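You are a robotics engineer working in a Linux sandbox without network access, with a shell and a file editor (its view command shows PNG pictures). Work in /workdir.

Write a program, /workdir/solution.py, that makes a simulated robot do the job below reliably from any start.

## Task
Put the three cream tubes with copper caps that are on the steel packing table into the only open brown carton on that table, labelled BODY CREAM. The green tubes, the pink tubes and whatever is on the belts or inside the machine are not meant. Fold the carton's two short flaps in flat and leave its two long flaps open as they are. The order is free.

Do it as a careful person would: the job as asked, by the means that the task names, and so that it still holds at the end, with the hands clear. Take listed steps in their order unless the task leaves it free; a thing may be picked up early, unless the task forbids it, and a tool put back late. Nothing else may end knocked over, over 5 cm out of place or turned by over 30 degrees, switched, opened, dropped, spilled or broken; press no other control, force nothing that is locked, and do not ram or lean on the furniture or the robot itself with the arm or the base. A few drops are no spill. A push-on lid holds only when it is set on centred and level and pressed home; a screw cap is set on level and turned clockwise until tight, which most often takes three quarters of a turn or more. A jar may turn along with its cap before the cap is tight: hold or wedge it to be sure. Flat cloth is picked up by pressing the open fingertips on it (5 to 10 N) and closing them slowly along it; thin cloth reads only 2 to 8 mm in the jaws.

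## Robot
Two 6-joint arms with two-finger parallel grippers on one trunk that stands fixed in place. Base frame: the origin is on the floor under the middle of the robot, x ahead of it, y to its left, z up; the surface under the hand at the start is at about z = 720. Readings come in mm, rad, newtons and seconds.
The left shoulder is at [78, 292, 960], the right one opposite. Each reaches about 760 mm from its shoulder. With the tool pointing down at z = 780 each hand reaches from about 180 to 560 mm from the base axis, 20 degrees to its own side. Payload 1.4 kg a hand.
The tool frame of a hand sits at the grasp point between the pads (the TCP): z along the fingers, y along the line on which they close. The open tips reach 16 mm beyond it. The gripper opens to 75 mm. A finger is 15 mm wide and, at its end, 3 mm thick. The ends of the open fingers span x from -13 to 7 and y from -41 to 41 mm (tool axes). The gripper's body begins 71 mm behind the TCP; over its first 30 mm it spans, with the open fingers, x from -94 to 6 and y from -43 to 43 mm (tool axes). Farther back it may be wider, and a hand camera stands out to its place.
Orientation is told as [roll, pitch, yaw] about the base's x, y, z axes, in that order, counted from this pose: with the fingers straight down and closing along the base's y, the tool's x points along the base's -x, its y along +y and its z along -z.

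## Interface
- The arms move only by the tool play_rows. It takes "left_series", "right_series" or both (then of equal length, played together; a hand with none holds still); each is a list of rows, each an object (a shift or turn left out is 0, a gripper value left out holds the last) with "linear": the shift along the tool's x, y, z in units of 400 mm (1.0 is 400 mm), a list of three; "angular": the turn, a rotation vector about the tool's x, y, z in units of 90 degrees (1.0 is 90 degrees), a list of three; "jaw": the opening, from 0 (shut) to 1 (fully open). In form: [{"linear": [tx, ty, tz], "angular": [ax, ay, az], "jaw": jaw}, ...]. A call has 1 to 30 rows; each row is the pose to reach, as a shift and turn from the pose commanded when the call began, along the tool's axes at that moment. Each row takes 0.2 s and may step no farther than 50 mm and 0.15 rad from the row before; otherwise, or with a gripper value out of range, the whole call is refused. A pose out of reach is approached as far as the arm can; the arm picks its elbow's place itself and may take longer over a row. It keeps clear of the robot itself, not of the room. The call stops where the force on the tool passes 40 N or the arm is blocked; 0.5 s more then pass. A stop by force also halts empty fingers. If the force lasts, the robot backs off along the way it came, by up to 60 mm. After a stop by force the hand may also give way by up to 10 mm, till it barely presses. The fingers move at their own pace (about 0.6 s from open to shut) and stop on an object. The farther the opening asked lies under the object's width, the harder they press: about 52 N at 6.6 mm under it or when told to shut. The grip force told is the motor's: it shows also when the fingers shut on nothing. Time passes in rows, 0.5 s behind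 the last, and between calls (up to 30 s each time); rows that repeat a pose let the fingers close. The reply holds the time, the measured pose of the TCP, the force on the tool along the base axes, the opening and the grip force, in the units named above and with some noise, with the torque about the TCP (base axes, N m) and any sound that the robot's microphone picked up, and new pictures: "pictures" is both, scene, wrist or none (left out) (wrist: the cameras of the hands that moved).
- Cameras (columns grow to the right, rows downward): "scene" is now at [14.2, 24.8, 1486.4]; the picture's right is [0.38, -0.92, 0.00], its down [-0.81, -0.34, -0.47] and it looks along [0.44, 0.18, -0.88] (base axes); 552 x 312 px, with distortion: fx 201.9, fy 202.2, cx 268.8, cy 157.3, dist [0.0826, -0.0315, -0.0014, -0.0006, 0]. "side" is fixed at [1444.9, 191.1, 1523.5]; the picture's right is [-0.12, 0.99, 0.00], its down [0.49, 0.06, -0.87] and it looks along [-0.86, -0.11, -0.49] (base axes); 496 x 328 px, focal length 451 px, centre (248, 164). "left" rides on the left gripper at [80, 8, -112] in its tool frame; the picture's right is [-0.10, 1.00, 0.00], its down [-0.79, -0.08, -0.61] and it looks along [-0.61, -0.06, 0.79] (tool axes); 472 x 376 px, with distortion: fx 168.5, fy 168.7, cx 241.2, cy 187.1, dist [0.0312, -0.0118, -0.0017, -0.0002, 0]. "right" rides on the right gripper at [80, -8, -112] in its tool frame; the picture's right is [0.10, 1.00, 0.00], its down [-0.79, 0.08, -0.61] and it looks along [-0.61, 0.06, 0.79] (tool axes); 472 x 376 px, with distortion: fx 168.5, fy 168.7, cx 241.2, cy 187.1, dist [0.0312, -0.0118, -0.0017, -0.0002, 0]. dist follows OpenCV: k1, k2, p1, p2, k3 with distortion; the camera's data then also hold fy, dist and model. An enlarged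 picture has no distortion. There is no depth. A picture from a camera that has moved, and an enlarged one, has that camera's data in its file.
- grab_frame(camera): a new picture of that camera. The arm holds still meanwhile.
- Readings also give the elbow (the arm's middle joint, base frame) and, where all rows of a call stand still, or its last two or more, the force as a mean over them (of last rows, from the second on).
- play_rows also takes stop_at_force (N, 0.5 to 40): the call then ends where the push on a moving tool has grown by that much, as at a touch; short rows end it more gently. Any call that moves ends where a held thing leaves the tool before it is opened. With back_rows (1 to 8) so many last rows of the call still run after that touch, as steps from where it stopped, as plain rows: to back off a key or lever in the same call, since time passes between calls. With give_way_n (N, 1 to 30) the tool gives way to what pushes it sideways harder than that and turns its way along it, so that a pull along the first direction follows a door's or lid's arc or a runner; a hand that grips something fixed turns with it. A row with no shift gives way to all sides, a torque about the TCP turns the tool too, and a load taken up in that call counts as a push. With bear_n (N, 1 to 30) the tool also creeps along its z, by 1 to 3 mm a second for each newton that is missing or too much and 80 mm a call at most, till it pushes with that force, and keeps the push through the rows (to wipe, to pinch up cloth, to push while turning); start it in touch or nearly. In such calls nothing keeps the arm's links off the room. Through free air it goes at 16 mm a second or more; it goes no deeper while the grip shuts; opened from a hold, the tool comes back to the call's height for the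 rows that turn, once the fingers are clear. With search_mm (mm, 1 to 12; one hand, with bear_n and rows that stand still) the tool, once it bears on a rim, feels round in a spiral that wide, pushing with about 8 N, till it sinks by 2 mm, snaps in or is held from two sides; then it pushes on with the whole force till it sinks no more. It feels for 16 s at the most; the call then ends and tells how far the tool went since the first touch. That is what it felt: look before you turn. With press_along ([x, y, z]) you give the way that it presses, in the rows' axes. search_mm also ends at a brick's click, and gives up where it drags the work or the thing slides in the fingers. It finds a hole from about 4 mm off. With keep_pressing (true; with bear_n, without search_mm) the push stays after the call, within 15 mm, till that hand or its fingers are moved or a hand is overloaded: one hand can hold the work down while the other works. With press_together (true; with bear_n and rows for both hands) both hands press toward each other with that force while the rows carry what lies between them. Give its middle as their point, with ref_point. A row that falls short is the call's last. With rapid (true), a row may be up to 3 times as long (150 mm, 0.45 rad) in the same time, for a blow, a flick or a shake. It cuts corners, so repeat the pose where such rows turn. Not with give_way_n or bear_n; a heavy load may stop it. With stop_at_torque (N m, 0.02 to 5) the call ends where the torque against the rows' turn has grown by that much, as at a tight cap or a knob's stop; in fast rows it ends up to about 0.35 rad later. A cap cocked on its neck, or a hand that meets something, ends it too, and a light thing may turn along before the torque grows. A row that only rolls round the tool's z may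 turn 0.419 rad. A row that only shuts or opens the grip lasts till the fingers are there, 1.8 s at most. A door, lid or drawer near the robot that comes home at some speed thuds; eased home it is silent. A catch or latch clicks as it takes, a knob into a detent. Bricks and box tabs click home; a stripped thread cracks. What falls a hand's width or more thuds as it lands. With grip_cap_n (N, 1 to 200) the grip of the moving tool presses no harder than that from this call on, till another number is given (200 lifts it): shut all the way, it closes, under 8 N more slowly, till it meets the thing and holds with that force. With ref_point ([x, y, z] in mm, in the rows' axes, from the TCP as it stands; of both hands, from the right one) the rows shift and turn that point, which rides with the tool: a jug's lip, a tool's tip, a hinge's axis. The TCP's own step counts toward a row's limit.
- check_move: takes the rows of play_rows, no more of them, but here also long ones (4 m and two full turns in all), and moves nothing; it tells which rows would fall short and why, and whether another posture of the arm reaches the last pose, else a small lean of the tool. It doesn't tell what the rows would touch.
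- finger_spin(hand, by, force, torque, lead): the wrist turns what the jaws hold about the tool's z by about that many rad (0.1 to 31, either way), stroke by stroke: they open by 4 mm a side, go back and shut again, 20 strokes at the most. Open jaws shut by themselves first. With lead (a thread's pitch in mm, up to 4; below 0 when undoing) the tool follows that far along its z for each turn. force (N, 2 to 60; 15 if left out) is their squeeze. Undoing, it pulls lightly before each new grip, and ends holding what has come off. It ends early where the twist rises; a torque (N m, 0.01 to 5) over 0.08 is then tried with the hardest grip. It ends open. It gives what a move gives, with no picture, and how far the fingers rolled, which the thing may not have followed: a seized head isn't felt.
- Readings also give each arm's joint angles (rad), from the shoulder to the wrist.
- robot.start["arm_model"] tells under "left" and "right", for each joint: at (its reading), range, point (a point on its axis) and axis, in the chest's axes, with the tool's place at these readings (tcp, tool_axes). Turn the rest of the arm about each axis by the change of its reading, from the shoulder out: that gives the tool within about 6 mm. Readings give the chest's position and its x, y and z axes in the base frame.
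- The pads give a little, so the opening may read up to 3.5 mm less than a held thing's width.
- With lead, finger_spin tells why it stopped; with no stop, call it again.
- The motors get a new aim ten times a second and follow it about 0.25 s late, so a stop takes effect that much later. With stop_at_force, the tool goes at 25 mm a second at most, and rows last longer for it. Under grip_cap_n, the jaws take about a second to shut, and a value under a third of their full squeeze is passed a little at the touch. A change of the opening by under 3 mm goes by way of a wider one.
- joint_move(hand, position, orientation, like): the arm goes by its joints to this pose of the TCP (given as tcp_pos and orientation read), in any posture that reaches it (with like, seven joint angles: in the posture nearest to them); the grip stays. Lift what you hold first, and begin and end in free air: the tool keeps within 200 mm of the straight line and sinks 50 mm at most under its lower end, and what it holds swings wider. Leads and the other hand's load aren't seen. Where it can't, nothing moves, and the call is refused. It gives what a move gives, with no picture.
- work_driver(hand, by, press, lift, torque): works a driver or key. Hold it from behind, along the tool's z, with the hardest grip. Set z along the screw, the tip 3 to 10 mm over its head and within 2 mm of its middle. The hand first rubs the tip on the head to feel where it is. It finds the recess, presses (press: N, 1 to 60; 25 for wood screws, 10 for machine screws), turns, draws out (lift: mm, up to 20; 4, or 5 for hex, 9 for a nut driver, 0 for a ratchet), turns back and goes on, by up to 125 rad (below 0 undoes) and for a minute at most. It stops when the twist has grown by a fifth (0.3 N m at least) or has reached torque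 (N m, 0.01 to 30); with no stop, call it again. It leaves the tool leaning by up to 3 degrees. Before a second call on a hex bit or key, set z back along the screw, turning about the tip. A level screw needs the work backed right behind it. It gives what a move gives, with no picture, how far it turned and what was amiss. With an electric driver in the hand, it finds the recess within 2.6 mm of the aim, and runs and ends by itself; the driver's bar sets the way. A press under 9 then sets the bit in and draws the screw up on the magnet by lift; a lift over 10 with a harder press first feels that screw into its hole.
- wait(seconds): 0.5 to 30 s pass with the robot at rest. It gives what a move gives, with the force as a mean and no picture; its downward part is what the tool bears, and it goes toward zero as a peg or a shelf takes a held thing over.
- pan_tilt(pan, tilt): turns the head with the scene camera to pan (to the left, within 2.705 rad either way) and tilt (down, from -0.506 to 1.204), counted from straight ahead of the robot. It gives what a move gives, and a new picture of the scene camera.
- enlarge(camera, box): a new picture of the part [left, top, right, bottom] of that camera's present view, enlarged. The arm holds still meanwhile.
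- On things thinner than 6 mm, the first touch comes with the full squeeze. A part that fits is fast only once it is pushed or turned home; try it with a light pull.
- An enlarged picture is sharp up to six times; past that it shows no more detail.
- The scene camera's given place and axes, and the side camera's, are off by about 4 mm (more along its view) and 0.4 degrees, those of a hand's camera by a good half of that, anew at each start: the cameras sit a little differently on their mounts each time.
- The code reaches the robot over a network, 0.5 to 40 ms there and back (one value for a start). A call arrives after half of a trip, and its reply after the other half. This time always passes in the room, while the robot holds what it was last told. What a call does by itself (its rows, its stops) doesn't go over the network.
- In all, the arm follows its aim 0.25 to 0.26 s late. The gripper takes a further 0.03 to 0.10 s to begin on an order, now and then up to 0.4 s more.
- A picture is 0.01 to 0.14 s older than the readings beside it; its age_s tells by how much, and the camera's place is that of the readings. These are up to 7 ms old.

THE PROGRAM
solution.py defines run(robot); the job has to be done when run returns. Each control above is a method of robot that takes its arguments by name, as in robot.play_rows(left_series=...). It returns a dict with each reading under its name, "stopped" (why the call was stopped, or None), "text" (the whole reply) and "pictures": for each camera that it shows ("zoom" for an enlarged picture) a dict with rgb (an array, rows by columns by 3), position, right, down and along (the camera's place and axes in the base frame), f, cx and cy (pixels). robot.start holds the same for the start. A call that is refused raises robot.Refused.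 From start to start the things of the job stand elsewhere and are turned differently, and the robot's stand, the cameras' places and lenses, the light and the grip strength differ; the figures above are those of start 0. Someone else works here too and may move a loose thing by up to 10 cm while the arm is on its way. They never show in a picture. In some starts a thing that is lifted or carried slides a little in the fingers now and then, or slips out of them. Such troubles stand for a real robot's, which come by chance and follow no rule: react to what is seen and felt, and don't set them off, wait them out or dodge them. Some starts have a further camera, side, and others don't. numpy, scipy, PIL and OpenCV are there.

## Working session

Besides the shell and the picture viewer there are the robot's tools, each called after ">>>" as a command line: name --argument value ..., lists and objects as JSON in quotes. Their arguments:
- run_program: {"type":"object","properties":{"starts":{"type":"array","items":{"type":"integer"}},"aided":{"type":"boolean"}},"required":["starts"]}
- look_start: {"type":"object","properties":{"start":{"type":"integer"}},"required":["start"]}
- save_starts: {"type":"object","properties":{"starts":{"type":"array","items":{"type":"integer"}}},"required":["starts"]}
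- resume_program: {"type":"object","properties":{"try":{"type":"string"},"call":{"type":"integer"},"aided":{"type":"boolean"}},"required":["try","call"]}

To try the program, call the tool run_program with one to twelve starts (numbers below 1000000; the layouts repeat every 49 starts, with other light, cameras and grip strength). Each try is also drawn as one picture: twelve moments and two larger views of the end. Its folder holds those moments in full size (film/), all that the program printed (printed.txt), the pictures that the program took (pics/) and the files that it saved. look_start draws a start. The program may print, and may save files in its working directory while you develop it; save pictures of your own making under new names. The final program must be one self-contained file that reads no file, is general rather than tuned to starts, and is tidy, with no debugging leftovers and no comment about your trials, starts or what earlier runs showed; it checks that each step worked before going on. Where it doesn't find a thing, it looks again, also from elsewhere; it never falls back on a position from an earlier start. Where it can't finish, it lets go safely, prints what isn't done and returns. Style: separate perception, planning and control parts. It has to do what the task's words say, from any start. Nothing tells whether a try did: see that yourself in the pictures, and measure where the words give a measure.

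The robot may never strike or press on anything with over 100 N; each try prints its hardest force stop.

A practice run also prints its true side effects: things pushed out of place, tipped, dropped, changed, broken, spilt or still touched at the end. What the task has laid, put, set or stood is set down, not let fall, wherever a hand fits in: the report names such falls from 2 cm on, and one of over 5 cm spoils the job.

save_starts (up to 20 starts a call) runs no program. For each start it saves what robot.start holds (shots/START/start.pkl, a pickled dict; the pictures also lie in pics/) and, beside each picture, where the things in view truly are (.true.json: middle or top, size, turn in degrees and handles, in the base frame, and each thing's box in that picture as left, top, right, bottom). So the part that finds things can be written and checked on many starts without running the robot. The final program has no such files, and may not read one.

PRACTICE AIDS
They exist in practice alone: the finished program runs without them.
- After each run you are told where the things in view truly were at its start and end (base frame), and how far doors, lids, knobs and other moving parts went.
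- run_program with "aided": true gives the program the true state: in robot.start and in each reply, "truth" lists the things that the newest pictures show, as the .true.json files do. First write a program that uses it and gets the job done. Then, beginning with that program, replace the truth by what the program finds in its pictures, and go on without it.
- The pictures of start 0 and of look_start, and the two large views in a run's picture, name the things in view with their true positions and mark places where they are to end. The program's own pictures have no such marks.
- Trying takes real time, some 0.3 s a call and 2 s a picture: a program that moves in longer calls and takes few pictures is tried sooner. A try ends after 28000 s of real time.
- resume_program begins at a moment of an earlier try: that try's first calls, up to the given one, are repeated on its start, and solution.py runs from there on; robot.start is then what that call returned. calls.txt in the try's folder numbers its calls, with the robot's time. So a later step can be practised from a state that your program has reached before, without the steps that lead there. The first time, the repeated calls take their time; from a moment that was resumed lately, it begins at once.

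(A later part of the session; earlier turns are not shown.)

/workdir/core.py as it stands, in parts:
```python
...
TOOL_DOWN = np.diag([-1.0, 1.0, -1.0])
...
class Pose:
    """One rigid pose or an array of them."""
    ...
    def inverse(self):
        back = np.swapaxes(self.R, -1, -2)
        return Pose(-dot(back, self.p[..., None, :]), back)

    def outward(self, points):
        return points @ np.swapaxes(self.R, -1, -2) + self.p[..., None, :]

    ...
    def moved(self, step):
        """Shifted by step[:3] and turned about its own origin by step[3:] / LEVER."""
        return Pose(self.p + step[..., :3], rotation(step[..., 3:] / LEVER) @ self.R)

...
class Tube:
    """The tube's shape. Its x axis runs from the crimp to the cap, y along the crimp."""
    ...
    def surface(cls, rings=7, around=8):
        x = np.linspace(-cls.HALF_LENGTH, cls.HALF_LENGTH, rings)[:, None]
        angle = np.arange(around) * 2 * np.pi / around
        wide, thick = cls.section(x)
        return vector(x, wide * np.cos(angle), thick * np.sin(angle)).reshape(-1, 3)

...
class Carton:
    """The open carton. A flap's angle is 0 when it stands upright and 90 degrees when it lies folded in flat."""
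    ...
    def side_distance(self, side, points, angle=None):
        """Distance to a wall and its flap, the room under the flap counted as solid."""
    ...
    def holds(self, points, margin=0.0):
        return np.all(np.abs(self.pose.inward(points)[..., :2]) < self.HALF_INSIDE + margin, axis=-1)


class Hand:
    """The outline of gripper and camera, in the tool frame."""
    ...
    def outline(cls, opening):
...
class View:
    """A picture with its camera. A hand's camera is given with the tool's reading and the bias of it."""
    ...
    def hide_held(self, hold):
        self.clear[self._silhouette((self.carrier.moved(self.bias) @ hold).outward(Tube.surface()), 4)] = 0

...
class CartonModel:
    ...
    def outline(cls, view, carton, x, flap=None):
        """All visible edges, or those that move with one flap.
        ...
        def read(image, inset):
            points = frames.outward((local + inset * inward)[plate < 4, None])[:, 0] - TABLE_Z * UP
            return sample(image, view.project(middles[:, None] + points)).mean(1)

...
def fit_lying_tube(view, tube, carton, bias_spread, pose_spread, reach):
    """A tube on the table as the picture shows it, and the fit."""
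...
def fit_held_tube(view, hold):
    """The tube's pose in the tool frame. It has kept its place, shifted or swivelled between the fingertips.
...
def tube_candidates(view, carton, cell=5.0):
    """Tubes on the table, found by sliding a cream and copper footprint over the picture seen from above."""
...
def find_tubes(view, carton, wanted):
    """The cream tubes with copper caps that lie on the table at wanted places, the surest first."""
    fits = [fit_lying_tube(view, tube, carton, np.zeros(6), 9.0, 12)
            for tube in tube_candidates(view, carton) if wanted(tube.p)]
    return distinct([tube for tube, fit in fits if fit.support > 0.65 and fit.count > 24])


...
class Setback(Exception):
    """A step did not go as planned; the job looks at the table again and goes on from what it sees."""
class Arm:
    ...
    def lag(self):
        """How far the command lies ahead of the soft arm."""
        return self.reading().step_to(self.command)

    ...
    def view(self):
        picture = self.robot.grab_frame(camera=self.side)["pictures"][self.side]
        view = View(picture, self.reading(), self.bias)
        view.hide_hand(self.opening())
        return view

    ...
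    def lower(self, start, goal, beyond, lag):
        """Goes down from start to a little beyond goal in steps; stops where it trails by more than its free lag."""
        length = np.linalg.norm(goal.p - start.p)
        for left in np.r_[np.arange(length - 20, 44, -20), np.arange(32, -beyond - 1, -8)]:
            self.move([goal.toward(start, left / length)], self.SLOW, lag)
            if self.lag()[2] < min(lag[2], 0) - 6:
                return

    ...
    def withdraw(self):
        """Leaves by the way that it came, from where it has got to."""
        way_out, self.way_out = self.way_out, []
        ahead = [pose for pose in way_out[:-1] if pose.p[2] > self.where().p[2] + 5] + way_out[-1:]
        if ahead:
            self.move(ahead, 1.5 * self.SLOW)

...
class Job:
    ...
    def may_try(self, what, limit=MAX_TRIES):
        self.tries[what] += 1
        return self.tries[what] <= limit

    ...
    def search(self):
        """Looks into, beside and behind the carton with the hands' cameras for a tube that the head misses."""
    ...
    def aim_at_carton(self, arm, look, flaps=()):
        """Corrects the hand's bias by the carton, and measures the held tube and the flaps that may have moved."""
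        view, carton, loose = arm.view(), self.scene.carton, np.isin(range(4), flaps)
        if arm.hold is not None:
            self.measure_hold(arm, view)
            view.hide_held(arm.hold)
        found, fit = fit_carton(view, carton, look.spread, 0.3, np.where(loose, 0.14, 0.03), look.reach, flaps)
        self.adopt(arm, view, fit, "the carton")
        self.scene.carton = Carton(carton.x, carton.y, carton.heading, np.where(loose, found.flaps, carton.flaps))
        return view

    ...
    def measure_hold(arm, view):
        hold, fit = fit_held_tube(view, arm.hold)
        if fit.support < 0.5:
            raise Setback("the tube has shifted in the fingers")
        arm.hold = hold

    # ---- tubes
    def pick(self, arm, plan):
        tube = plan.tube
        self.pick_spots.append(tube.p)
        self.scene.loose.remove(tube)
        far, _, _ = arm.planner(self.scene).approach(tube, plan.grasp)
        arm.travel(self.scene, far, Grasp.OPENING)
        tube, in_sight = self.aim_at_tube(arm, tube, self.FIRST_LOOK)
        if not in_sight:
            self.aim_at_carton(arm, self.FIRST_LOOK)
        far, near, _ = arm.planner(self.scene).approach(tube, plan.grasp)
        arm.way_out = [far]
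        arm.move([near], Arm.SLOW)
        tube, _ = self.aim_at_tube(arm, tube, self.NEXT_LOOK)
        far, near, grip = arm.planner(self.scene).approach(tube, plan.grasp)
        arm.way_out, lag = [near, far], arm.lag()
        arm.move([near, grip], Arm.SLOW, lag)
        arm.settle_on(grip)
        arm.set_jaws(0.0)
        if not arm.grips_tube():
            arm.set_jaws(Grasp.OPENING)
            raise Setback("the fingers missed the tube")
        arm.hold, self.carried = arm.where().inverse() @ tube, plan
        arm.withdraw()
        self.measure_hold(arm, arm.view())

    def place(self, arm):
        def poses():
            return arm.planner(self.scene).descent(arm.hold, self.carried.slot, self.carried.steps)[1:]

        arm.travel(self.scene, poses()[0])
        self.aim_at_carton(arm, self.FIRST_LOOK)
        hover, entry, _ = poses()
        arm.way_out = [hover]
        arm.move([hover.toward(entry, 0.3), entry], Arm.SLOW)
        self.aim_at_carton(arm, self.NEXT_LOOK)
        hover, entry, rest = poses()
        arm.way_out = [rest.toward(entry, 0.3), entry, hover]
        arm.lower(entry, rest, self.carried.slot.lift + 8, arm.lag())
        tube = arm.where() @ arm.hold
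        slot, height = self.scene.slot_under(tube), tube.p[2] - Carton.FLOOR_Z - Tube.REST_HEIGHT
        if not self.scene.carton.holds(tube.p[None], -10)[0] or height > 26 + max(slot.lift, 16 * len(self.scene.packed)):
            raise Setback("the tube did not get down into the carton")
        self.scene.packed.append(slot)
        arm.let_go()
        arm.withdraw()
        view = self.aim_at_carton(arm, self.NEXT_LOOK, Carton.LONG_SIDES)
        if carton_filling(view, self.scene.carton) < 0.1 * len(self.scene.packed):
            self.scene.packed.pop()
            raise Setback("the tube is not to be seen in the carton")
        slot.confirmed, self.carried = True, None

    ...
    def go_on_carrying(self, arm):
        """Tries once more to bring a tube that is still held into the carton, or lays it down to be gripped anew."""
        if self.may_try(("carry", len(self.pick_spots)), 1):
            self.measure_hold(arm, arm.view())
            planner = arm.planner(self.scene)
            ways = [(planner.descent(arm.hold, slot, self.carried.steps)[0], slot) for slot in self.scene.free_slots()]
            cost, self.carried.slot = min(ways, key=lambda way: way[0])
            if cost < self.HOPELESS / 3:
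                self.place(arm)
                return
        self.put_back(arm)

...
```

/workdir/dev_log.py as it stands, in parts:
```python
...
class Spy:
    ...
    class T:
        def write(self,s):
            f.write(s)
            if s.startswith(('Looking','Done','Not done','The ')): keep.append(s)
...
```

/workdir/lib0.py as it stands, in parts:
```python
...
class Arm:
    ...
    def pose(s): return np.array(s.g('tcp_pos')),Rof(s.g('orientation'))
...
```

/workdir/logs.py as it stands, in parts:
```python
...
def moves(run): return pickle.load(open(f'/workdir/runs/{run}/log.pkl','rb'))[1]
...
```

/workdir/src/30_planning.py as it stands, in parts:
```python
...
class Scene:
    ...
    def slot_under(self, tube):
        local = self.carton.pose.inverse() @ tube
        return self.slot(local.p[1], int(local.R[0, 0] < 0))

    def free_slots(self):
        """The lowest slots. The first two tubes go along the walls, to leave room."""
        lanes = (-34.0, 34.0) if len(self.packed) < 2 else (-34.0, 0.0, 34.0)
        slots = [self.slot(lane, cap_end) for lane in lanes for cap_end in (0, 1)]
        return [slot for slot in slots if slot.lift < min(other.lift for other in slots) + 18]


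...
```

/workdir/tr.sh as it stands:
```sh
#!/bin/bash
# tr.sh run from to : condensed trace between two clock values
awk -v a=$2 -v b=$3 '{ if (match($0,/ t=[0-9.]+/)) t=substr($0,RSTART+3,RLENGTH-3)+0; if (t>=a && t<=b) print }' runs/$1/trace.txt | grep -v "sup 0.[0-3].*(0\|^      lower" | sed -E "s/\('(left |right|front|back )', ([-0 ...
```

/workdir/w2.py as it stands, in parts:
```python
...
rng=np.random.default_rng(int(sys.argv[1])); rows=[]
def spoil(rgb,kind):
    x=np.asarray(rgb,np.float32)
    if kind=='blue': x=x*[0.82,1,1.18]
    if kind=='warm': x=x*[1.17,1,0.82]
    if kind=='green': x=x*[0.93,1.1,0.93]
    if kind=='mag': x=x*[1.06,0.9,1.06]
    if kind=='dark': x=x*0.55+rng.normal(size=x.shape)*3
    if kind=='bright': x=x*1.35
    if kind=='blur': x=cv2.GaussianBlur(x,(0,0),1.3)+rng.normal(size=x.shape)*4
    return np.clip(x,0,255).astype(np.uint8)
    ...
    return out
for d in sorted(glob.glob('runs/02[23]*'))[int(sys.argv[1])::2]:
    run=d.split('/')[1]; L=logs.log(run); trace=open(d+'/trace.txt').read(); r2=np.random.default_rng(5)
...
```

```bash
cd /workdir && cat > l1.py <<'EOF'
import glob,re,sys,logs,numpy as np
for d in sorted(sum((glob.glob('runs/'+p) for p in sys.argv[1:]),[])):
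    run=d.split('/')[1]; M={m[2]['clock']:m for m in logs.moves(run)}; seq=[]; last=None; rest=None; n=0
    for l in open(d+'/trace.txt'):
        m=re.search(r'descent cost.*rest \[(.*)\]',l)
        if m: rest=float(m[1].split()[2])
        m=re.match(r' +(\w+) (left|right) t=([\d.]+) p=\[(.*?)\] lag=\[(.*?)\]',l)
        if m:
            r=M[float(m[3])][2]; z=float(m[4].split()[2]); lag=float(m[5].split()[2]); f=r[m[2]+'_wrist_force'][2]
            if m[1]=='lower': seq.append(f"{last[0]-z:.0f}/{lag:.0f}/{f:.0f}")
            elif m[1]=='place': seq=[f"[{lag:.0f}/{f:.0f}]"]
            else: seq=[]
            last=(z,lag)
        m=re.search(r'lowered: tube at \[(.*)\]',l)
        if m and seq and seq[0][0]=='[' and n<6: n+=1; print(run[3:],f"{float(m[1].split()[2])-720-rest:4.0f}",' '.join(seq))
EOF
python3 l1.py '023*' '022_start2[3578]' '022_start3*'
```

```text
_start23    0 [2/0] 19/4/-0 14/-2/1 19/-3/-0 27/-2/0 8/-2/0 9/-2/1 7/-3/-0 9/-2/-1 4/-6/3
_start23    2 [-0/-2] 19/-2/-0 20/-2/1 22/0/1 14/-1/-0 7/-2/1 10/-0/0 8/-1/0 4/-5/0 4/-10/3
_start23    9 [-1/-3] 20/-1/-1 20/-1/-1 22/-2/-0 10/0/-0 9/2/-1 4/-3/0 1/-10/1
_start25    0 [-2/-3] 35/10/-2 13/2/-1 14/-3/-0 22/-3/0 8/-3/1 8/-4/1 10/-1/0 5/-4/2 2/-10/3
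_start25   23 [-1/1] 22/-1/-1 20/-1/1 20/-2/-1 26/-2/0 8/-2/1 2/-8/5
_start25   -0 [4/0] 20/7/-0 11/-2/1 17/-3/-0 8/-3/1 9/-2/-0 9/-1/0 6/-3/0 6/-4/0 1/-11/4
_start27    0 [-1/-1] 21/-1/-0 20/-1/-1 17/-4/1 29/-3/-0 8/-3/0 8/-3/-1 8/-3/2 10/-1/0 1/-9/2
_start27   13 [1/-2] 16/-1/-0 20/-1/0 20/-2/-0 14/-2/1 9/-1/1 6/-3/1 7/-4/2 1/-12/3
_start27   -3 [5/-3] 13/3/-3 18/1/-0 22/3/-1 9/-5/2 7/-6/2 10/-4/1 8/-4/4 9/-3/1 6/-5/3 6/-8/3
_start28   -1 [-1/-2] 20/-1/-2 16/-5/1 23/-1/-1 20/-2/1 8/-2/1 11/1/1 6/-1/1 7/-2/1 3/-7/3
_start28   36 [0/-1] 16/-1/-1 21/-1/0 18/-3/0 25/-5/0 2/-12/2
_start28   18 [-1/-0] 20/-2/-1 20/-2/0 19/-2/0 32/0/0 7/-1/0 4/-5/2 1/-12/4
_start30    1 [0/-2] 37/17/-2 13/10/-2 16/6/-2 19/-3/0 9/-2/-0 10/-0/1 7/-2/1 7/-3/1 2/-9/5
_start30   20 [-1/0] 20/-2/1 22/-0/-0 17/-3/-1 21/-2/0 9/-1/-0 4/-5/1 0/-13/4
_start30   -2 [-3/1] 22/-1/-1 20/-1/-1 15/-2/-0 10/1/-0 7/0/-0 4/-4/1 11/-1/1 0/-9/1 1/-16/4
_start33   -3 [-1/0] 20/-3/0 20/-3/1 20/-3/1 27/-2/1 8/-1/1 8/-1/-0 8/-1/1 8/-0/1 2/-7/4
_start33   31 [-1/-1] 24/-0/-1 16/-4/0 23/-1/-0 14/-2/0 4/-6/1 1/-12/1
_start33    5 [1/1] 21/2/-2 15/-2/1 16/-2/0 9/-0/-0 5/-3/-0 12/0/-1 3/-5/1 1/-12/3
_start18    1 [-1/1] 18/-2/1 22/1/0 20/2/-1 12/-4/0 15/-1/-1 6/-2/1 8/-2/0 7/-2/1 5/-4/0 2/-9/3
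_start18   23 [-3/1] 23/-1/-2 19/-2/0 21/-0/-1 25/-3/0 8/-3/-1 1/-10/2
_start18   41 [2/-3] 12/-4/1 22/-3/0 18/-5/0 11/-7/2
_start18   39 [0/0] 20/0/1 17/-3/0 28/-6/1
_start18   35 [0/-4] 17/-2/-2 24/2/0 26/-5/1 2/-10/3
_start22    7 [15/-0] 6/15/-1 14/10/-2 12/1/-0 24/-1/-0 9/0/0 6/-2/2 12/2/-2 5/-1/1 8/-1/1
_start22    8 [-1/-3] 16/-3/-1 19/-4/-1 24/1/0 14/-2/0 7/-3/-0 11/-0/0 5/-3/-0 3/-8/1
_start22   34 [-0/-0] 21/1/-1 18/-2/-1 20/-4/2 3/-9/2
_start22   41 [1/-0] 20/1/-1 18/-1/0 17/-8/3
_start22   30 [2/-1] 17/2/-2 18/-0/-1 25/-3/0 6/-5/0 1/-12/2
_start34   -2 [1/-2] 15/-3/-2 20/-3/-0 21/-2/2 23/-1/-1 6/-3/1 9/-2/-0 8/-2/-0 8/-1/2 5/-5/2
_start34   -0 [1/-3] 18/0/-1 21/1/-1 18/-0/0 22/0/0 8/0/1 7/-1/0 7/-2/0 10/-0/-2 2/-6/4
_start34    1 [-2/0] 24/-0/-0 20/-0/-2 16/-1/-1 9/0/-1 7/-0/-0 8/0/-0 1/-6/2 4/-10/2
_start35    2 [-0/-2] 24/4/-0 20/4/-2 15/-1/-0 25/-4/1 10/-2/0 13/3/-2 4/-1/1 8/-2/1 -0/-10/1
_start35   38 [-1/-2] 32/10/-1 19/9/-3 13/2/-0 21/-8/1
_start35   64 [1/-3] 25/6/-1 21/7/-2 6/-6/1
_start35    1 [-1/1] 21/-1/-1 20/-1/0 20/-1/1 28/-0/1 7/-1/-0 8/-0/1 8/-1/2 6/-3/0 2/-9/7
_start35   25 [2/-1] 16/-0/-0 26/6/-2 15/1/-1 14/-0/1 5/-4/1 4/-7/2
_start38   -4 [1/-2] 19/0/-1 16/-4/0 22/-2/1 24/1/-1 5/-2/1 11/1/-1 7/0/0 10/2/1 3/-3/1
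_start38    8 [1/1] 16/-2/-0 19/-3/0 20/-3/1 24/-3/2 8/-3/1 10/-0/0 5/-3/0 4/-7/1
_start38   24 [-0/0] 19/-1/0 17/-4/-1 32/-2/-0 9/-1/-1 2/-7/1
_start39    5 [2/-1] 16/0/1 21/2/0 15/-2/0 33/2/-0 9/3/-0 8/4/-0 4/0/2 6/-2/1 -1/-11/2
_start39   -8 [1/1] 20/1/-0 19/0/1 19/-0/-1 20/-0/1 16/0/2 8/1/2 7/-0/1 7/-1/3 9/-0/2 8/0/2
_start39   13 [-2/0] 27/2/-2 21/4/-1 21/5/-1 12/4/-0 6/3/0 4/-0/2 0/-8/2 1/-16/2
_start41    6 [10/-0] 13/11/-2 14/5/0 10/-4/-0 29/-1/-0 7/-2/0 8/-3/-1 11/0/-1 5/-3/0 7/-4/2
_start41   17 [-1/-3] 17/-4/1 21/-3/-0 20/-3/-1 24/-3/1 7/-4/0 9/-2/0 1/-9/2
_start41   -7 [1/0] 18/-0/-2 29/0/-2 5/-2/1 12/2/-1 5/-2/1 6/-4/1 10/-2/0 1/-9/3
_start42   -1 [0/-2] 27/7/-1 14/1/-0 16/-4/1 24/-1/-1 8/-2/0 6/-4/0 8/-3/1 8/-3/0 4/-6/2
_start42   -0 [-2/0] 20/-3/1 19/-4/0 21/-3/-1 30/-2/0 7/-4/-0 10/-2/1 10/0/1 5/-3/1 2/-9/4
_start44   -1 [-2/0] 21/-3/1 21/-2/-0 20/-3/1 26/-3/2 9/-2/1 8/-2/2 7/-3/1 9/-2/1 2/-8/4
_start44    0 [0/-0] 17/-2/-0 20/-3/-1 20/-3/0 18/-3/-0 9/-2/-0 8/-1/-1 7/-2/1 6/-4/1 5/-7/1
_start44    5 [-2/0] 20/-4/-0 23/-2/0 16/-4/1 10/-2/-1 9/-1/-1 6/-3/1 4/-7/1 1/-14/3
_start46   -4 [-2/-0] 22/-2/0 20/-2/1 21/-1/0 24/-2/0 8/-2/1 9/-1/-0 7/-2/-1 8/-2/1 3/-6/4
_start46   16 [0/-3] 24/4/1 17/0/-3 18/-1/0 17/-2/1 8/-2/0 9/-1/-1 2/-7/2
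_start46   26 [0/-3] 19/-1/-1 22/1/-1 22/-1/-1 5/-5/1 2/-10/3
```

```bash
cd /workdir && cat > l2.py <<'EOF'
from core import *
import glob,re,sys,logs
np.set_printoptions(precision=0,suppress=True,linewidth=200)
for d in sorted(sum((glob.glob('runs/'+p) for p in sys.argv[1:]),[])):
    run=d.split('/')[1]; M={m[2]['clock']:m for m in logs.moves(run)}; L=logs.log(run); T=open(d+'/trace.txt').read().split('\n'); n=0
    for k,l in enumerate(T):
        m=re.search(r'#(\d+) carton.*bias \[(.*)\]',l)
        if m: i=int(m[1]); bias=np.array(m[2].split(),float)
        m=re.match(r' +(\w+) (left|right) t=([\d.]+)',l)
        if m: side,r=m[2],M[float(m[3])][2]
        m=re.search(r'descent cost (\d+) rest \[(.*)\]',l)
        if m: cost,rest=m[1],np.array(m[2].split(),float)
        m=re.search(r'SURVEY.*packed (.*\])',l)
        if m: packed=m[1]
        if 'lowered' in l and L[i]['hold'] and 'place' in L[i]['tag']:
            tool=Pose(r[side+'_tcp_pos'],Rotation.from_euler('xyz',r[side+'_orientation']).as_matrix()@TOOL_DOWN).moved(bias)
            c=Carton(*L[i]['carton']); t=c.pose.inverse()@tool@Pose(*L[i]['hold']); ends=t.outward(np.array([[-84,0,0],[84,0,0.]]))-[0,0,6]
            hand=tool.outward(Hand.outline(53)); gap=min(c.side_distance(s,hand).min() for s in range(4)); S=(c.pose@t).outward(Tube.surface()); tg=min(c.side_distance(s,S).min() for s in range(4))
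            if t.p[2]-rest[2]>19: print(run[3:],'cost',cost,f'over {t.p[2]-rest[2]:.0f} crimp',ends[0],'cap',ends[1],f'low {S[:,2].min()-726:.0f} handgap {gap:.0f} wallgap {tg:.0f}',packed,'FAIL' if 'did not' in T[k+1] else '')
EOF
python3 l2.py '023*' '022_start2[3578]' '022_start3*' '021*' '020*'
```

```text
Traceback (most recent call last):
  File "/workdir/l2.py", line 19, in <module>
    if t.p[2]-rest[2]>19: print(run[3:],'cost',cost,f'over {t.p[2]-rest[2]:.0f} crimp',ends[0],'cap',ends[1],f'low {S[:,2].min()-726:.0f} handgap {gap:.0f} wallgap {tg:.0f}',packed,'FAIL' if 'did not' in T[k+1] else '')
                                                                                                                                                                              ^^^^^^
NameError: name 'packed' is not defined
```

```bash
cd /workdir && sed -i "s/T=open(d+'\/trace.txt').read().split('\\\\n'); n=0/T=open(d+'\/trace.txt').read().split('\\\\n'); packed=''/" l2.py && python3 l2.py '023*' '022_start2[3578]' '022_start3*' '021*' '020*' | sed 's/\. / /g; s/\.\]/]/g'
```

```text
_start101 cost 13 over 40 crimp [86 -5 63] cap [-80  -5  90] low 59 handgap 15 wallgap 6  FAIL
_start101 cost 17 over 39 crimp [88 -0 73] cap [-80  -0  78] low 59 handgap 12 wallgap 5  FAIL
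_start101 cost 14 over 40 crimp [87 -7 64] cap [-79  -7  90] low 59 handgap 15 wallgap 4  FAIL
_start101 cost 18 over 38 crimp [87 -1 72] cap [-81   1  77] low 59 handgap 12 wallgap 5  FAIL
_start101 cost 15 over 31 crimp [84 -7 54] cap [-82  -6  82] low 49 handgap 10 wallgap 7  
_start114 cost 6 over 31 crimp [-82  -4  37] cap [85 -4 49] low 29 handgap 12 wallgap 6  
_start122 cost 10 over 20 crimp [-83 -33  41] cap [ 85 -30  38] low 21 handgap 6 wallgap 7  
_start127 cost 7 over 27 crimp [-86 -17  36] cap [ 81 -17  52] low 31 handgap 6 wallgap 6  
_start148 cost 7 over 30 crimp [ 87 -17  37] cap [-80 -14  50] low 30 handgap 10 wallgap 5 [(21, 0, 1)] 
_start151 cost 2 over 31 crimp [-83  -0  37] cap [76  2 91] low 36 handgap 18 wallgap 9 [(-22, 0, 1), (21, 0, 1)] 
_start164 cost 4 over 22 crimp [87 41 41] cap [-79  33  67] low 32 handgap 4 wallgap 1 [(32, 0, 0), (-26, 0, 0)] 
_start25 cost 31 over 23 crimp [85 12 24] cap [-80   9  55] low 23 handgap 10 wallgap 7 [(-19, 0, 1)] 
_start28 cost 58 over 36 crimp [-87  16  37] cap [78 13 71] low 32 handgap 12 wallgap 5 [(25, 0, 1)] 
_start30 cost 50 over 20 crimp [82  4 25] cap [-84   2  53] low 24 handgap 10 wallgap 6 [(-24, 0, 1)] 
_start33 cost 42 over 31 crimp [90 -0 39] cap [-76   1  66] low 38 handgap 15 wallgap 2 [(-18, 0, 0)] 
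_start18 cost 9 over 24 crimp [81 19 26] cap [-86  17  47] low 24 handgap 8 wallgap 5 [(-23, 0, 1)] 
_start18 cost 2 over 40 crimp [-79  -2  41] cap [ 78   0 102] low 40 handgap 25 wallgap 8 [(-23, 0, 1), (18, 0, 1)] FAIL
_start18 cost 2 over 38 crimp [-83  -1  42] cap [75  1 99] low 41 handgap 25 wallgap 9 [(-23, 0, 1), (18, 0, 1)] FAIL
_start18 cost 1 over 35 crimp [-81  -2  41] cap [79  1 90] low 40 handgap 19 wallgap 8 [(-23, 0, 1), (18, 0, 1)] 
_start22 cost 8 over 34 crimp [-85 -16  41] cap [ 68   7 107] low 35 handgap 17 wallgap 6 [(-29, 0, 1), (8, 5, 1)] FAIL
_start22 cost 8 over 41 crimp [-86 -20  46] cap [ 66   4 115] low 40 handgap 23 wallgap 5 [(-29, 0, 1), (8, 5, 1)] FAIL
_start22 cost 8 over 30 crimp [-84 -38  39] cap [ 74 -17  92] low 30 handgap 11 wallgap 4 [(-29, 0, 1), (8, 5, 1)] 
_start35 cost 28 over 38 crimp [-83   0  36] cap [ 80 -14  73] low 33 handgap 10 wallgap 6 [(28, 0, 1)] FAIL
_start35 cost 33 over 64 crimp [-81   2  62] cap [ 80 -15 108] low 58 handgap 19 wallgap 7 [(28, 0, 1)] FAIL
_start35 cost 1 over 25 crimp [-83  16  36] cap [81 -5 71] low 35 handgap 6 wallgap 6 [(28, 0, 1), (-27, 0, 1)] 
_start38 cost 1 over 24 crimp [87 10 39] cap [-79   7  69] low 37 handgap 15 wallgap 5 [(21, 0, 0), (-21, 0, 0)] 
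_start46 cost 9 over 26 crimp [-85   0  40] cap [74 -1 92] low 39 handgap 20 wallgap 7 [(-20, 0, 1), (20, 0, 1)] 
```

```bash
cd /workdir && ./tr.sh 023_start35 25 330 150 | grep -v "push_flap\|sup 0.[2-5].*/1[0-9][0-9]\|descent\|#.* tube" | sed -E 's/^ #([0-9]+) carton.*flaps (\[[^]]*\]).*(sup.*)/ #\1 \2 \3/' | head -84
```

```text
 travel right t=46.8 p=[ 511.4 -187.6 836.4] lag=[-2. 0.4 -8.4] o=59.9 
 pick right t=48.6 p=[ 509.8 -187. 775.9] lag=[-0.3 0. -4.9] o=59.9 
 pick right t=50.4 p=[ 512.2 -186.1 738.8] lag=[ -3.4 -1.1 -10.7] o=59.7 
 settle_on right t=51.1 p=[ 512.4 -186. 738.4] lag=[ -6.6 -2.4 -15.4] o=59.8 
 pick right t=52.2 p=[ 514. -185.7 738.5] lag=[ -8.2 -2.7 -15.5] o=47.5 
 withdraw right t=54.1 p=[ 505.1 -187. 818.3] lag=[ 3.8 -0.5 9.7] o=49.0 
Looking again: the tube slipped out of the right hand
 travel right t=55.3 p=[ 508.8 -188.2 840.2] lag=[0. 0. 0.] o=0.0 stopped in row 2 (right hand): the held thing left the tool; the commanded pose is n
Looking again: the right arm stopped: stopped in row 2 (right hand): the held thing left the tool; the commanded pose is now the measured one
 travel right t=60.1 p=[ 199.3 -517.8 1014.8] lag=[-3.8 0.8 3.4] o=0.0 
 #6 [-36.6 -35.5 -36.5 -37.4] sup 0.94/156 
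SURVEY carton [342. 138.5] 2.2 flaps [-36.6 -35.5 -36.5 -37.4] loose [[369, -203], [518, -164], [433, 359]] packed [] (3.7s)
PLAN flaps [-36.6 -35.5] right cost 24 tube [ 369.3 -203.3] flip True place -14 pitch -2 tilt 0 slot 34/0/0 (26.5s)
 travel right t=95.6 p=[ 373.2 -185.3 831.9] lag=[-4.1 -1. -3.9] o=59.7 
 pick right t=97.6 p=[ 372.2 -187.6 774.3] lag=[-2.9 0.5 -3.3] o=59.7 
 pick right t=99.3 p=[ 369.2 -187. 738.5] lag=[-3.2 -0.5 -8.7] o=59.2 
 settle_on right t=100.0 p=[ 369. -186.7 738. ] lag=[ -3.3 -1.8 -13.6] o=59.2 
 pick right t=101.4 p=[ 372. -186.3 737.8] lag=[ -6.3 -2.2 -13.4] o=47.3 
 withdraw right t=103.6 p=[ 365.6 -186.1 824.1] lag=[ 3.1 -0.4 4. ] o=35.8 ['heard: thud']
Looking again: the tube slipped out of the right hand
 travel right t=104.5 p=[ 369.6 -186.4 830.8] lag=[0. 0. 0.] o=0.0 stopped in row 2 (right hand): the held thing left the tool; the commanded pose is 
Looking again: the right arm stopped: stopped in row 2 (right hand): the held thing left the tool; the commanded pose is now the measured one
 travel right t=109.3 p=[ 196.7 -517.8 1015.9] lag=[-0.3 0.1 2.6] o=0.0 
 #10 [-36.7 -35.5 -36.5 -37.4] sup 0.93/156 
SURVEY carton [342. 138.5] 2.2 flaps [-36.7 -35.5 -36.5 -37.4] loose [[353, -148], [518, -164], [433, 359]] packed [] (3.0s)
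PLAN flaps [-36.7 -35.5] right cost 6 tube [ 353. -148.] flip False place 33 pitch -11 tilt -8 slot 34/0/1 (27.2s)
 travel right t=145.8 p=[ 352.2 -171.2 835.8] lag=[-0.2 -2.1 -2.3] o=60.1 
 pick right t=147.7 p=[ 348.3 -176.1 782. ] lag=[-1.9 -1.2 -5.1] o=60.1 
 pick right t=149.4 p=[ 344. -179.4 742. ] lag=[-3.4 -1.9 -8. ] o=60.1 
 settle_on right t=150.1 p=[ 344.1 -179.2 741.9] lag=[ -5.1 -2.8 -10.7] o=60.1 
 pick right t=151.4 p=[ 344.9 -179.4 740.8] lag=[-5.9 -2.6 -9.6] o=42.1 
 withdraw right t=153.3 p=[ 351. -175.6 825. ] lag=[0.9 2.2 8.5] o=42.1 
 #13 held d=[ 0.6 -1.7 0.5 0.7 -0.8 -2.3] tip [35.8 -1.2 -9. ] sup 0.80/31 
 travel right t=158.4 p=[309.5 155. 928.3] lag=[-2.6 4.1 9.5] o=42.1 
 #14 held d=[ 0.8 -0.4 0.4 0.2 0.1 0.6] tip [35. -1.5 -8.6] sup 0.84/34 
 #14 [-36.7 -35.6 -36.6 -37.5] sup 0.95/73 
 place right t=161.3 p=[310.6 157.7 870.7] lag=[-0.6 2.2 -0.2] o=42.1 
 #15 held d=[-0.1 0.3 -0.1 -0.2 0.3 0.6] tip [35.1 -1.2 -8.8] sup 0.74/30 
 #15 [-36.7 -35.8 -36.5 -37.4] sup 0.96/60 
 lowered: tube at [342.2 167. 741.9] 
 let_go right t=171.3 p=[311.8 168.4 754.3] lag=[ -1.6 -3.1 -12.2] o=53.0 
 withdraw right t=174.2 p=[308.1 157. 927.8] lag=[-0.4 1.5 10.7] o=53.0 
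 #16 [-36.7 -35.9 -37.3 -38. ] sup 0.93/105 
 filling 0.24 
 travel right t=182.2 p=[ 211.6 -529.5 1011.2] lag=[-3. 1.7 1.8] o=53.0 
 #18 [-36.7 -35.6 -36.6 -37.4] sup 0.92/156 
SURVEY carton [342.2 137.2] 2.3 flaps [-36.7 -35.6 -36.6 -37.4] loose [[518, -164], [433, 359]] packed [(28, 0, 1)] (3.8s)
PLAN flaps [-36.7 -35.6] right cost 26 tube [ 518.2 -163.7] flip False place 24 pitch -4 tilt -0 slot -34/0/0 (17.1s)
 travel right t=209.8 p=[ 520.9 -185.8 840.6] lag=[-1.8 0.3 -7.7] o=60.0 
 pick right t=211.6 p=[ 521.4 -186.1 781.5] lag=[-2.3 -1.4 -5.6] o=60.0 
 pick right t=213.4 p=[ 519.6 -188.7 739.6] lag=[-3. -2.2 -7.3] o=60.0 
 pick right t=214.7 p=[ 518.6 -189.2 739.3] lag=[-2. -1.7 -7. ] o=43.2 
 withdraw right t=216.7 p=[ 515.9 -188.8 819. ] lag=[ 2.9 2.8 13.9] o=43.2 
 #21 held d=[ 1.1 -0.7 0.5 -0. -0.8 -1.1] tip [ 26.1 -1. -10.2] sup 0.80/33 
 travel right t=223.3 p=[359.8 121. 940.3] lag=[1.3 1.3 5.2] o=41.1 
 #22 held d=[-8.7 -0.8 0.7 -0.2 -0.5 -0.5] tip [34.9 -1.9 -9.8] sup 0.87/30 
 #22 [-36.9 -35.6 -36.8 -37.3] sup 0.89/74 
 place right t=226.1 p=[371.4 127.1 878.5] lag=[ 0.9 1.3 -1. ] o=41.1 
 #23 held d=[ 0.2 0.5 -0.1 0.1 0.2 0.8] tip [34.7 -1.4 -9.9] sup 0.77/31 
 #23 [-36.3 -35.6 -36.9 -37.4] sup 0.90/75 
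 lowered: tube at [341.3 130.1 780.4] 
Looking again: the tube did not get down into the carton
 withdraw right t=233.6 p=[368.7 122. 937.2] lag=[ 0.1 2. 11.4] o=41.1 
 travel right t=242.3 p=[ 211.4 -533.2 1015. ] lag=[-0.1 1.8 2.2] o=40.7 
 #25 [-36.8 -35.7 -36.5 -37.4] sup 0.92/156 
SURVEY carton [342.2 137.2] 2.3 flaps [-36.8 -35.7 -36.5 -37.4] loose [[433, 359]] packed [(28, 0, 1)] (3.5s)
 #26 held d=[-7.2 0.8 0.4 -1.9 -0.1 1.7] tip [41.9 -0.3 -9.8] sup 0.90/26 
 travel right t=257.6 p=[389.3 144.4 954.3] lag=[ 1.6 2.3 -1.3] o=40.0 
 #27 held d=[-2.8 -0.9 -0.4 0.2 0.4 0.1] tip [ 44.7 -1.2 -10.4] sup 0.89/27 
 #27 [-36.9 -35.7 -36.6 -37.4] sup 0.96/61 
 place right t=260.6 p=[378.5 125. 880.5] lag=[1.3 0.8 1. ] o=40.0 
 #28 held d=[ 0.4 -0.6 -0. 0.1 0.3 -0.4] tip [ 44.3 -1.8 -10.4] sup 0.71/24 
 #28 [-36.9 -35.7 -36.5 -37.2] sup 0.89/87 
 lowered: tube at [342.7 130.8 810.6] 
Looking again: the tube did not get down into the carton
 withdraw right t=266.6 p=[374.4 115.8 936.2] lag=[ 0.9 2. 16.3] o=40.0 
 travel right t=276.1 p=[ 214.4 -535.1 1013.3] lag=[-2.7 2. 3.9] o=38.8 
 #30 [-36.7 -35.5 -36.6 -44.7] sup 0.92/156 
SURVEY carton [342.1 137. ] 2.3 flaps [-36.7 -35.5 -36.6 -44.7] loose [[433, 359]] packed [(28, 0, 1)] (3.8s)
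 travel right t=286.5 p=[ 519. -206.1 843.1] lag=[-1.3 0.4 -1.3] o=37.8 
 lowered: tube at [ 521.7 -160.9 771.1] 
 let_go right t=290.7 p=[ 517.1 -204.4 777.3] lag=[-0.7 -0.9 -4.8] o=48.8 
 withdraw right t=292.0 p=[ 515. -206. 832.6] lag=[2.7 0.3 9.2] o=48.8 
 travel right t=298.6 p=[ 200.8 -521.8 1020. ] lag=[-0.8 1.8 0. ] o=48.8 
```

```bash
cd /workdir && cat > ed.py <<'EOF'
def edit(p,*pairs):
    s=open(p).read()
    for old,new in pairs:
        assert s.count(old)==1,(old,s.count(old))
        s=s.replace(old,new)
    open(p,'w').write(s)
EOF
python3 - <<'EOF'
from ed import edit
edit('src/50_job.py',
('''        if arm.hold is not None:
            self.measure_hold(arm, view)
            view.hide_held(arm.hold)
''','''        if arm.hold is not None:
            self.check_hold(arm, view)
            view.hide_held(arm.hold)
'''),
('''        hold, fit = fit_held_tube(view, arm.hold)
        if fit.support < 0.5:
            raise Setback("the tube has shifted in the fingers")
        arm.hold = hold
''','''        """Measures how the tube lies in the fingers; False if the picture does not tell."""
        hold, fit = fit_held_tube(view, arm.hold)
        if fit.support > 0.45:
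            arm.hold = hold
        return fit.support > 0.45

    def check_hold(self, arm, view):
        if not self.measure_hold(arm, view):
            raise Setback("the tube has shifted in the fingers")
'''),
('''        arm.withdraw()
        self.measure_hold(arm, arm.view())
''','''        arm.withdraw()
        self.check_hold(arm, arm.view())
'''),
('''        if self.may_try(("carry", len(self.pick_spots)), 1):
            self.measure_hold(arm, arm.view())
''','''        if self.measure_hold(arm, arm.view()) and self.may_try(("carry", len(self.pick_spots)), 1):
'''),
('''        slot, height = self.scene.slot_under(tube), tube.p[2] - Carton.FLOOR_Z - Tube.REST_HEIGHT
        if not self.scene.carton.holds(tube.p[None], -10)[0] or height > 26 + max(slot.lift, 16 * len(self.scene.packed)):
            raise Setback("the tube did not get down into the carton")
''','''        gap = self.scene.gap_under(tube)
        if gap > 28 or gap > 12 and self.may_try("deeper", 2):
            raise Setback("the tube did not get down into the carton")
        slot = self.scene.slot_under(tube)
'''))
edit('src/30_planning.py',
('''    def free_slots(self):''','''    def gap_under(self, tube):
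        """How far a tube's lowest point is above the carton's floor or contents; endless if it is not over them."""
        pile = max([10.0] + [slot.lift + 2 * Tube.RADIUS for slot in self.packed])
        inside = self.carton.holds(tube.p[None], -10)[0]
        return tube.outward(Tube.surface())[:, 2].min() - Carton.FLOOR_Z - pile if inside else np.inf

    def free_slots(self):'''))
edit('src/40_control.py',
('''        for left in np.r_[np.arange(length - 20, 44, -20), np.arange(32, -beyond - 1, -8)]:''',
 '''        for left in np.r_[np.arange(length - 20, 52, -20), np.arange(48, -beyond - 1, -8)]:'''),
('''min(lag[2], 0) - 6:''','''min(lag[2], 0) - 7:'''))
EOF
python3 build.py dev_log.py
cat > w4.py <<'EOF'
import sys,glob,numpy as np,cv2,logs
from core import *
import core
src=open('w2.py').read(); rng=np.random.default_rng(0); exec(src[src.index('def spoil'):src.index('KINDS')])
np.set_printoptions(precision=2,suppress=True,linewidth=200)
C=Counter(); ims=[]
for d in sorted(glob.glob('runs/02[23]*'))[int(sys.argv[1])::2]:
    run=d.split('/')[1]; L=logs.log(run); e=L[1]; c=Carton(*L[3]['carton'])
    ref=find_tubes(View(e['pic']),c,lambda p:abs(p[1])<600); line=[]
    for kind in('warm','green','dark','bright','blur'):
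        pic=dict(e['pic']); pic['rgb']=spoil(pic['rgb'],kind); v=View(pic); cand=tube_candidates(v,c)
        for t in ref:
            near=[k for k in cand if np.linalg.norm(k.p-t.p)<25]
            if not near: line.append(kind+':nocand'); continue
            k,f=fit_lying_tube(v,near[0],c,np.zeros(6),9.,12)
            if f.support<=0.65: line.append(f'{kind}:{f.support:.2f}')
    print(run,len(ref),*line)
EOF
export OMP_NUM_THREADS=1 OPENBLAS_NUM_THREADS=1; (python3 w4.py 0 & python3 w4.py 1; wait)
```

```text
022_start22 3 warm:nocand warm:0.57 dark:0.61 bright:nocand bright:nocand bright:nocand
022_start25 3 warm:nocand warm:0.60 dark:nocand dark:nocand dark:0.61 bright:nocand bright:nocand bright:nocand
022_start28 3 bright:nocand bright:nocand bright:nocand
022_start33 3 dark:nocand dark:0.63 dark:nocand blur:0.61 blur:0.65
023_start22 3 warm:0.56 warm:nocand dark:0.61 dark:nocand bright:nocand bright:nocand bright:nocand
023_start35 3 dark:0.59
023_start39 3 warm:nocand warm:nocand dark:nocand dark:nocand bright:nocand bright:nocand bright:nocand
023_start42 3 warm:nocand warm:nocand warm:nocand dark:nocand dark:nocand bright:nocand bright:nocand bright:nocand
023_start46 3 dark:nocand dark:nocand bright:nocand bright:nocand bright:nocand
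022_start18 3
022_start23 3 bright:nocand bright:nocand bright:nocand
022_start27 3 warm:nocand warm:nocand warm:nocand dark:nocand dark:nocand dark:0.57 bright:nocand bright:nocand bright:nocand
022_start30 3
023_start18 3 dark:nocand
023_start34 3 bright:nocand bright:nocand bright:nocand
023_start38 3 bright:nocand bright:nocand
023_start41 3 bright:nocand bright:nocand bright:0.63
023_start44 3 warm:nocand warm:nocand dark:nocand dark:nocand bright:nocand bright:nocand bright:nocand
```

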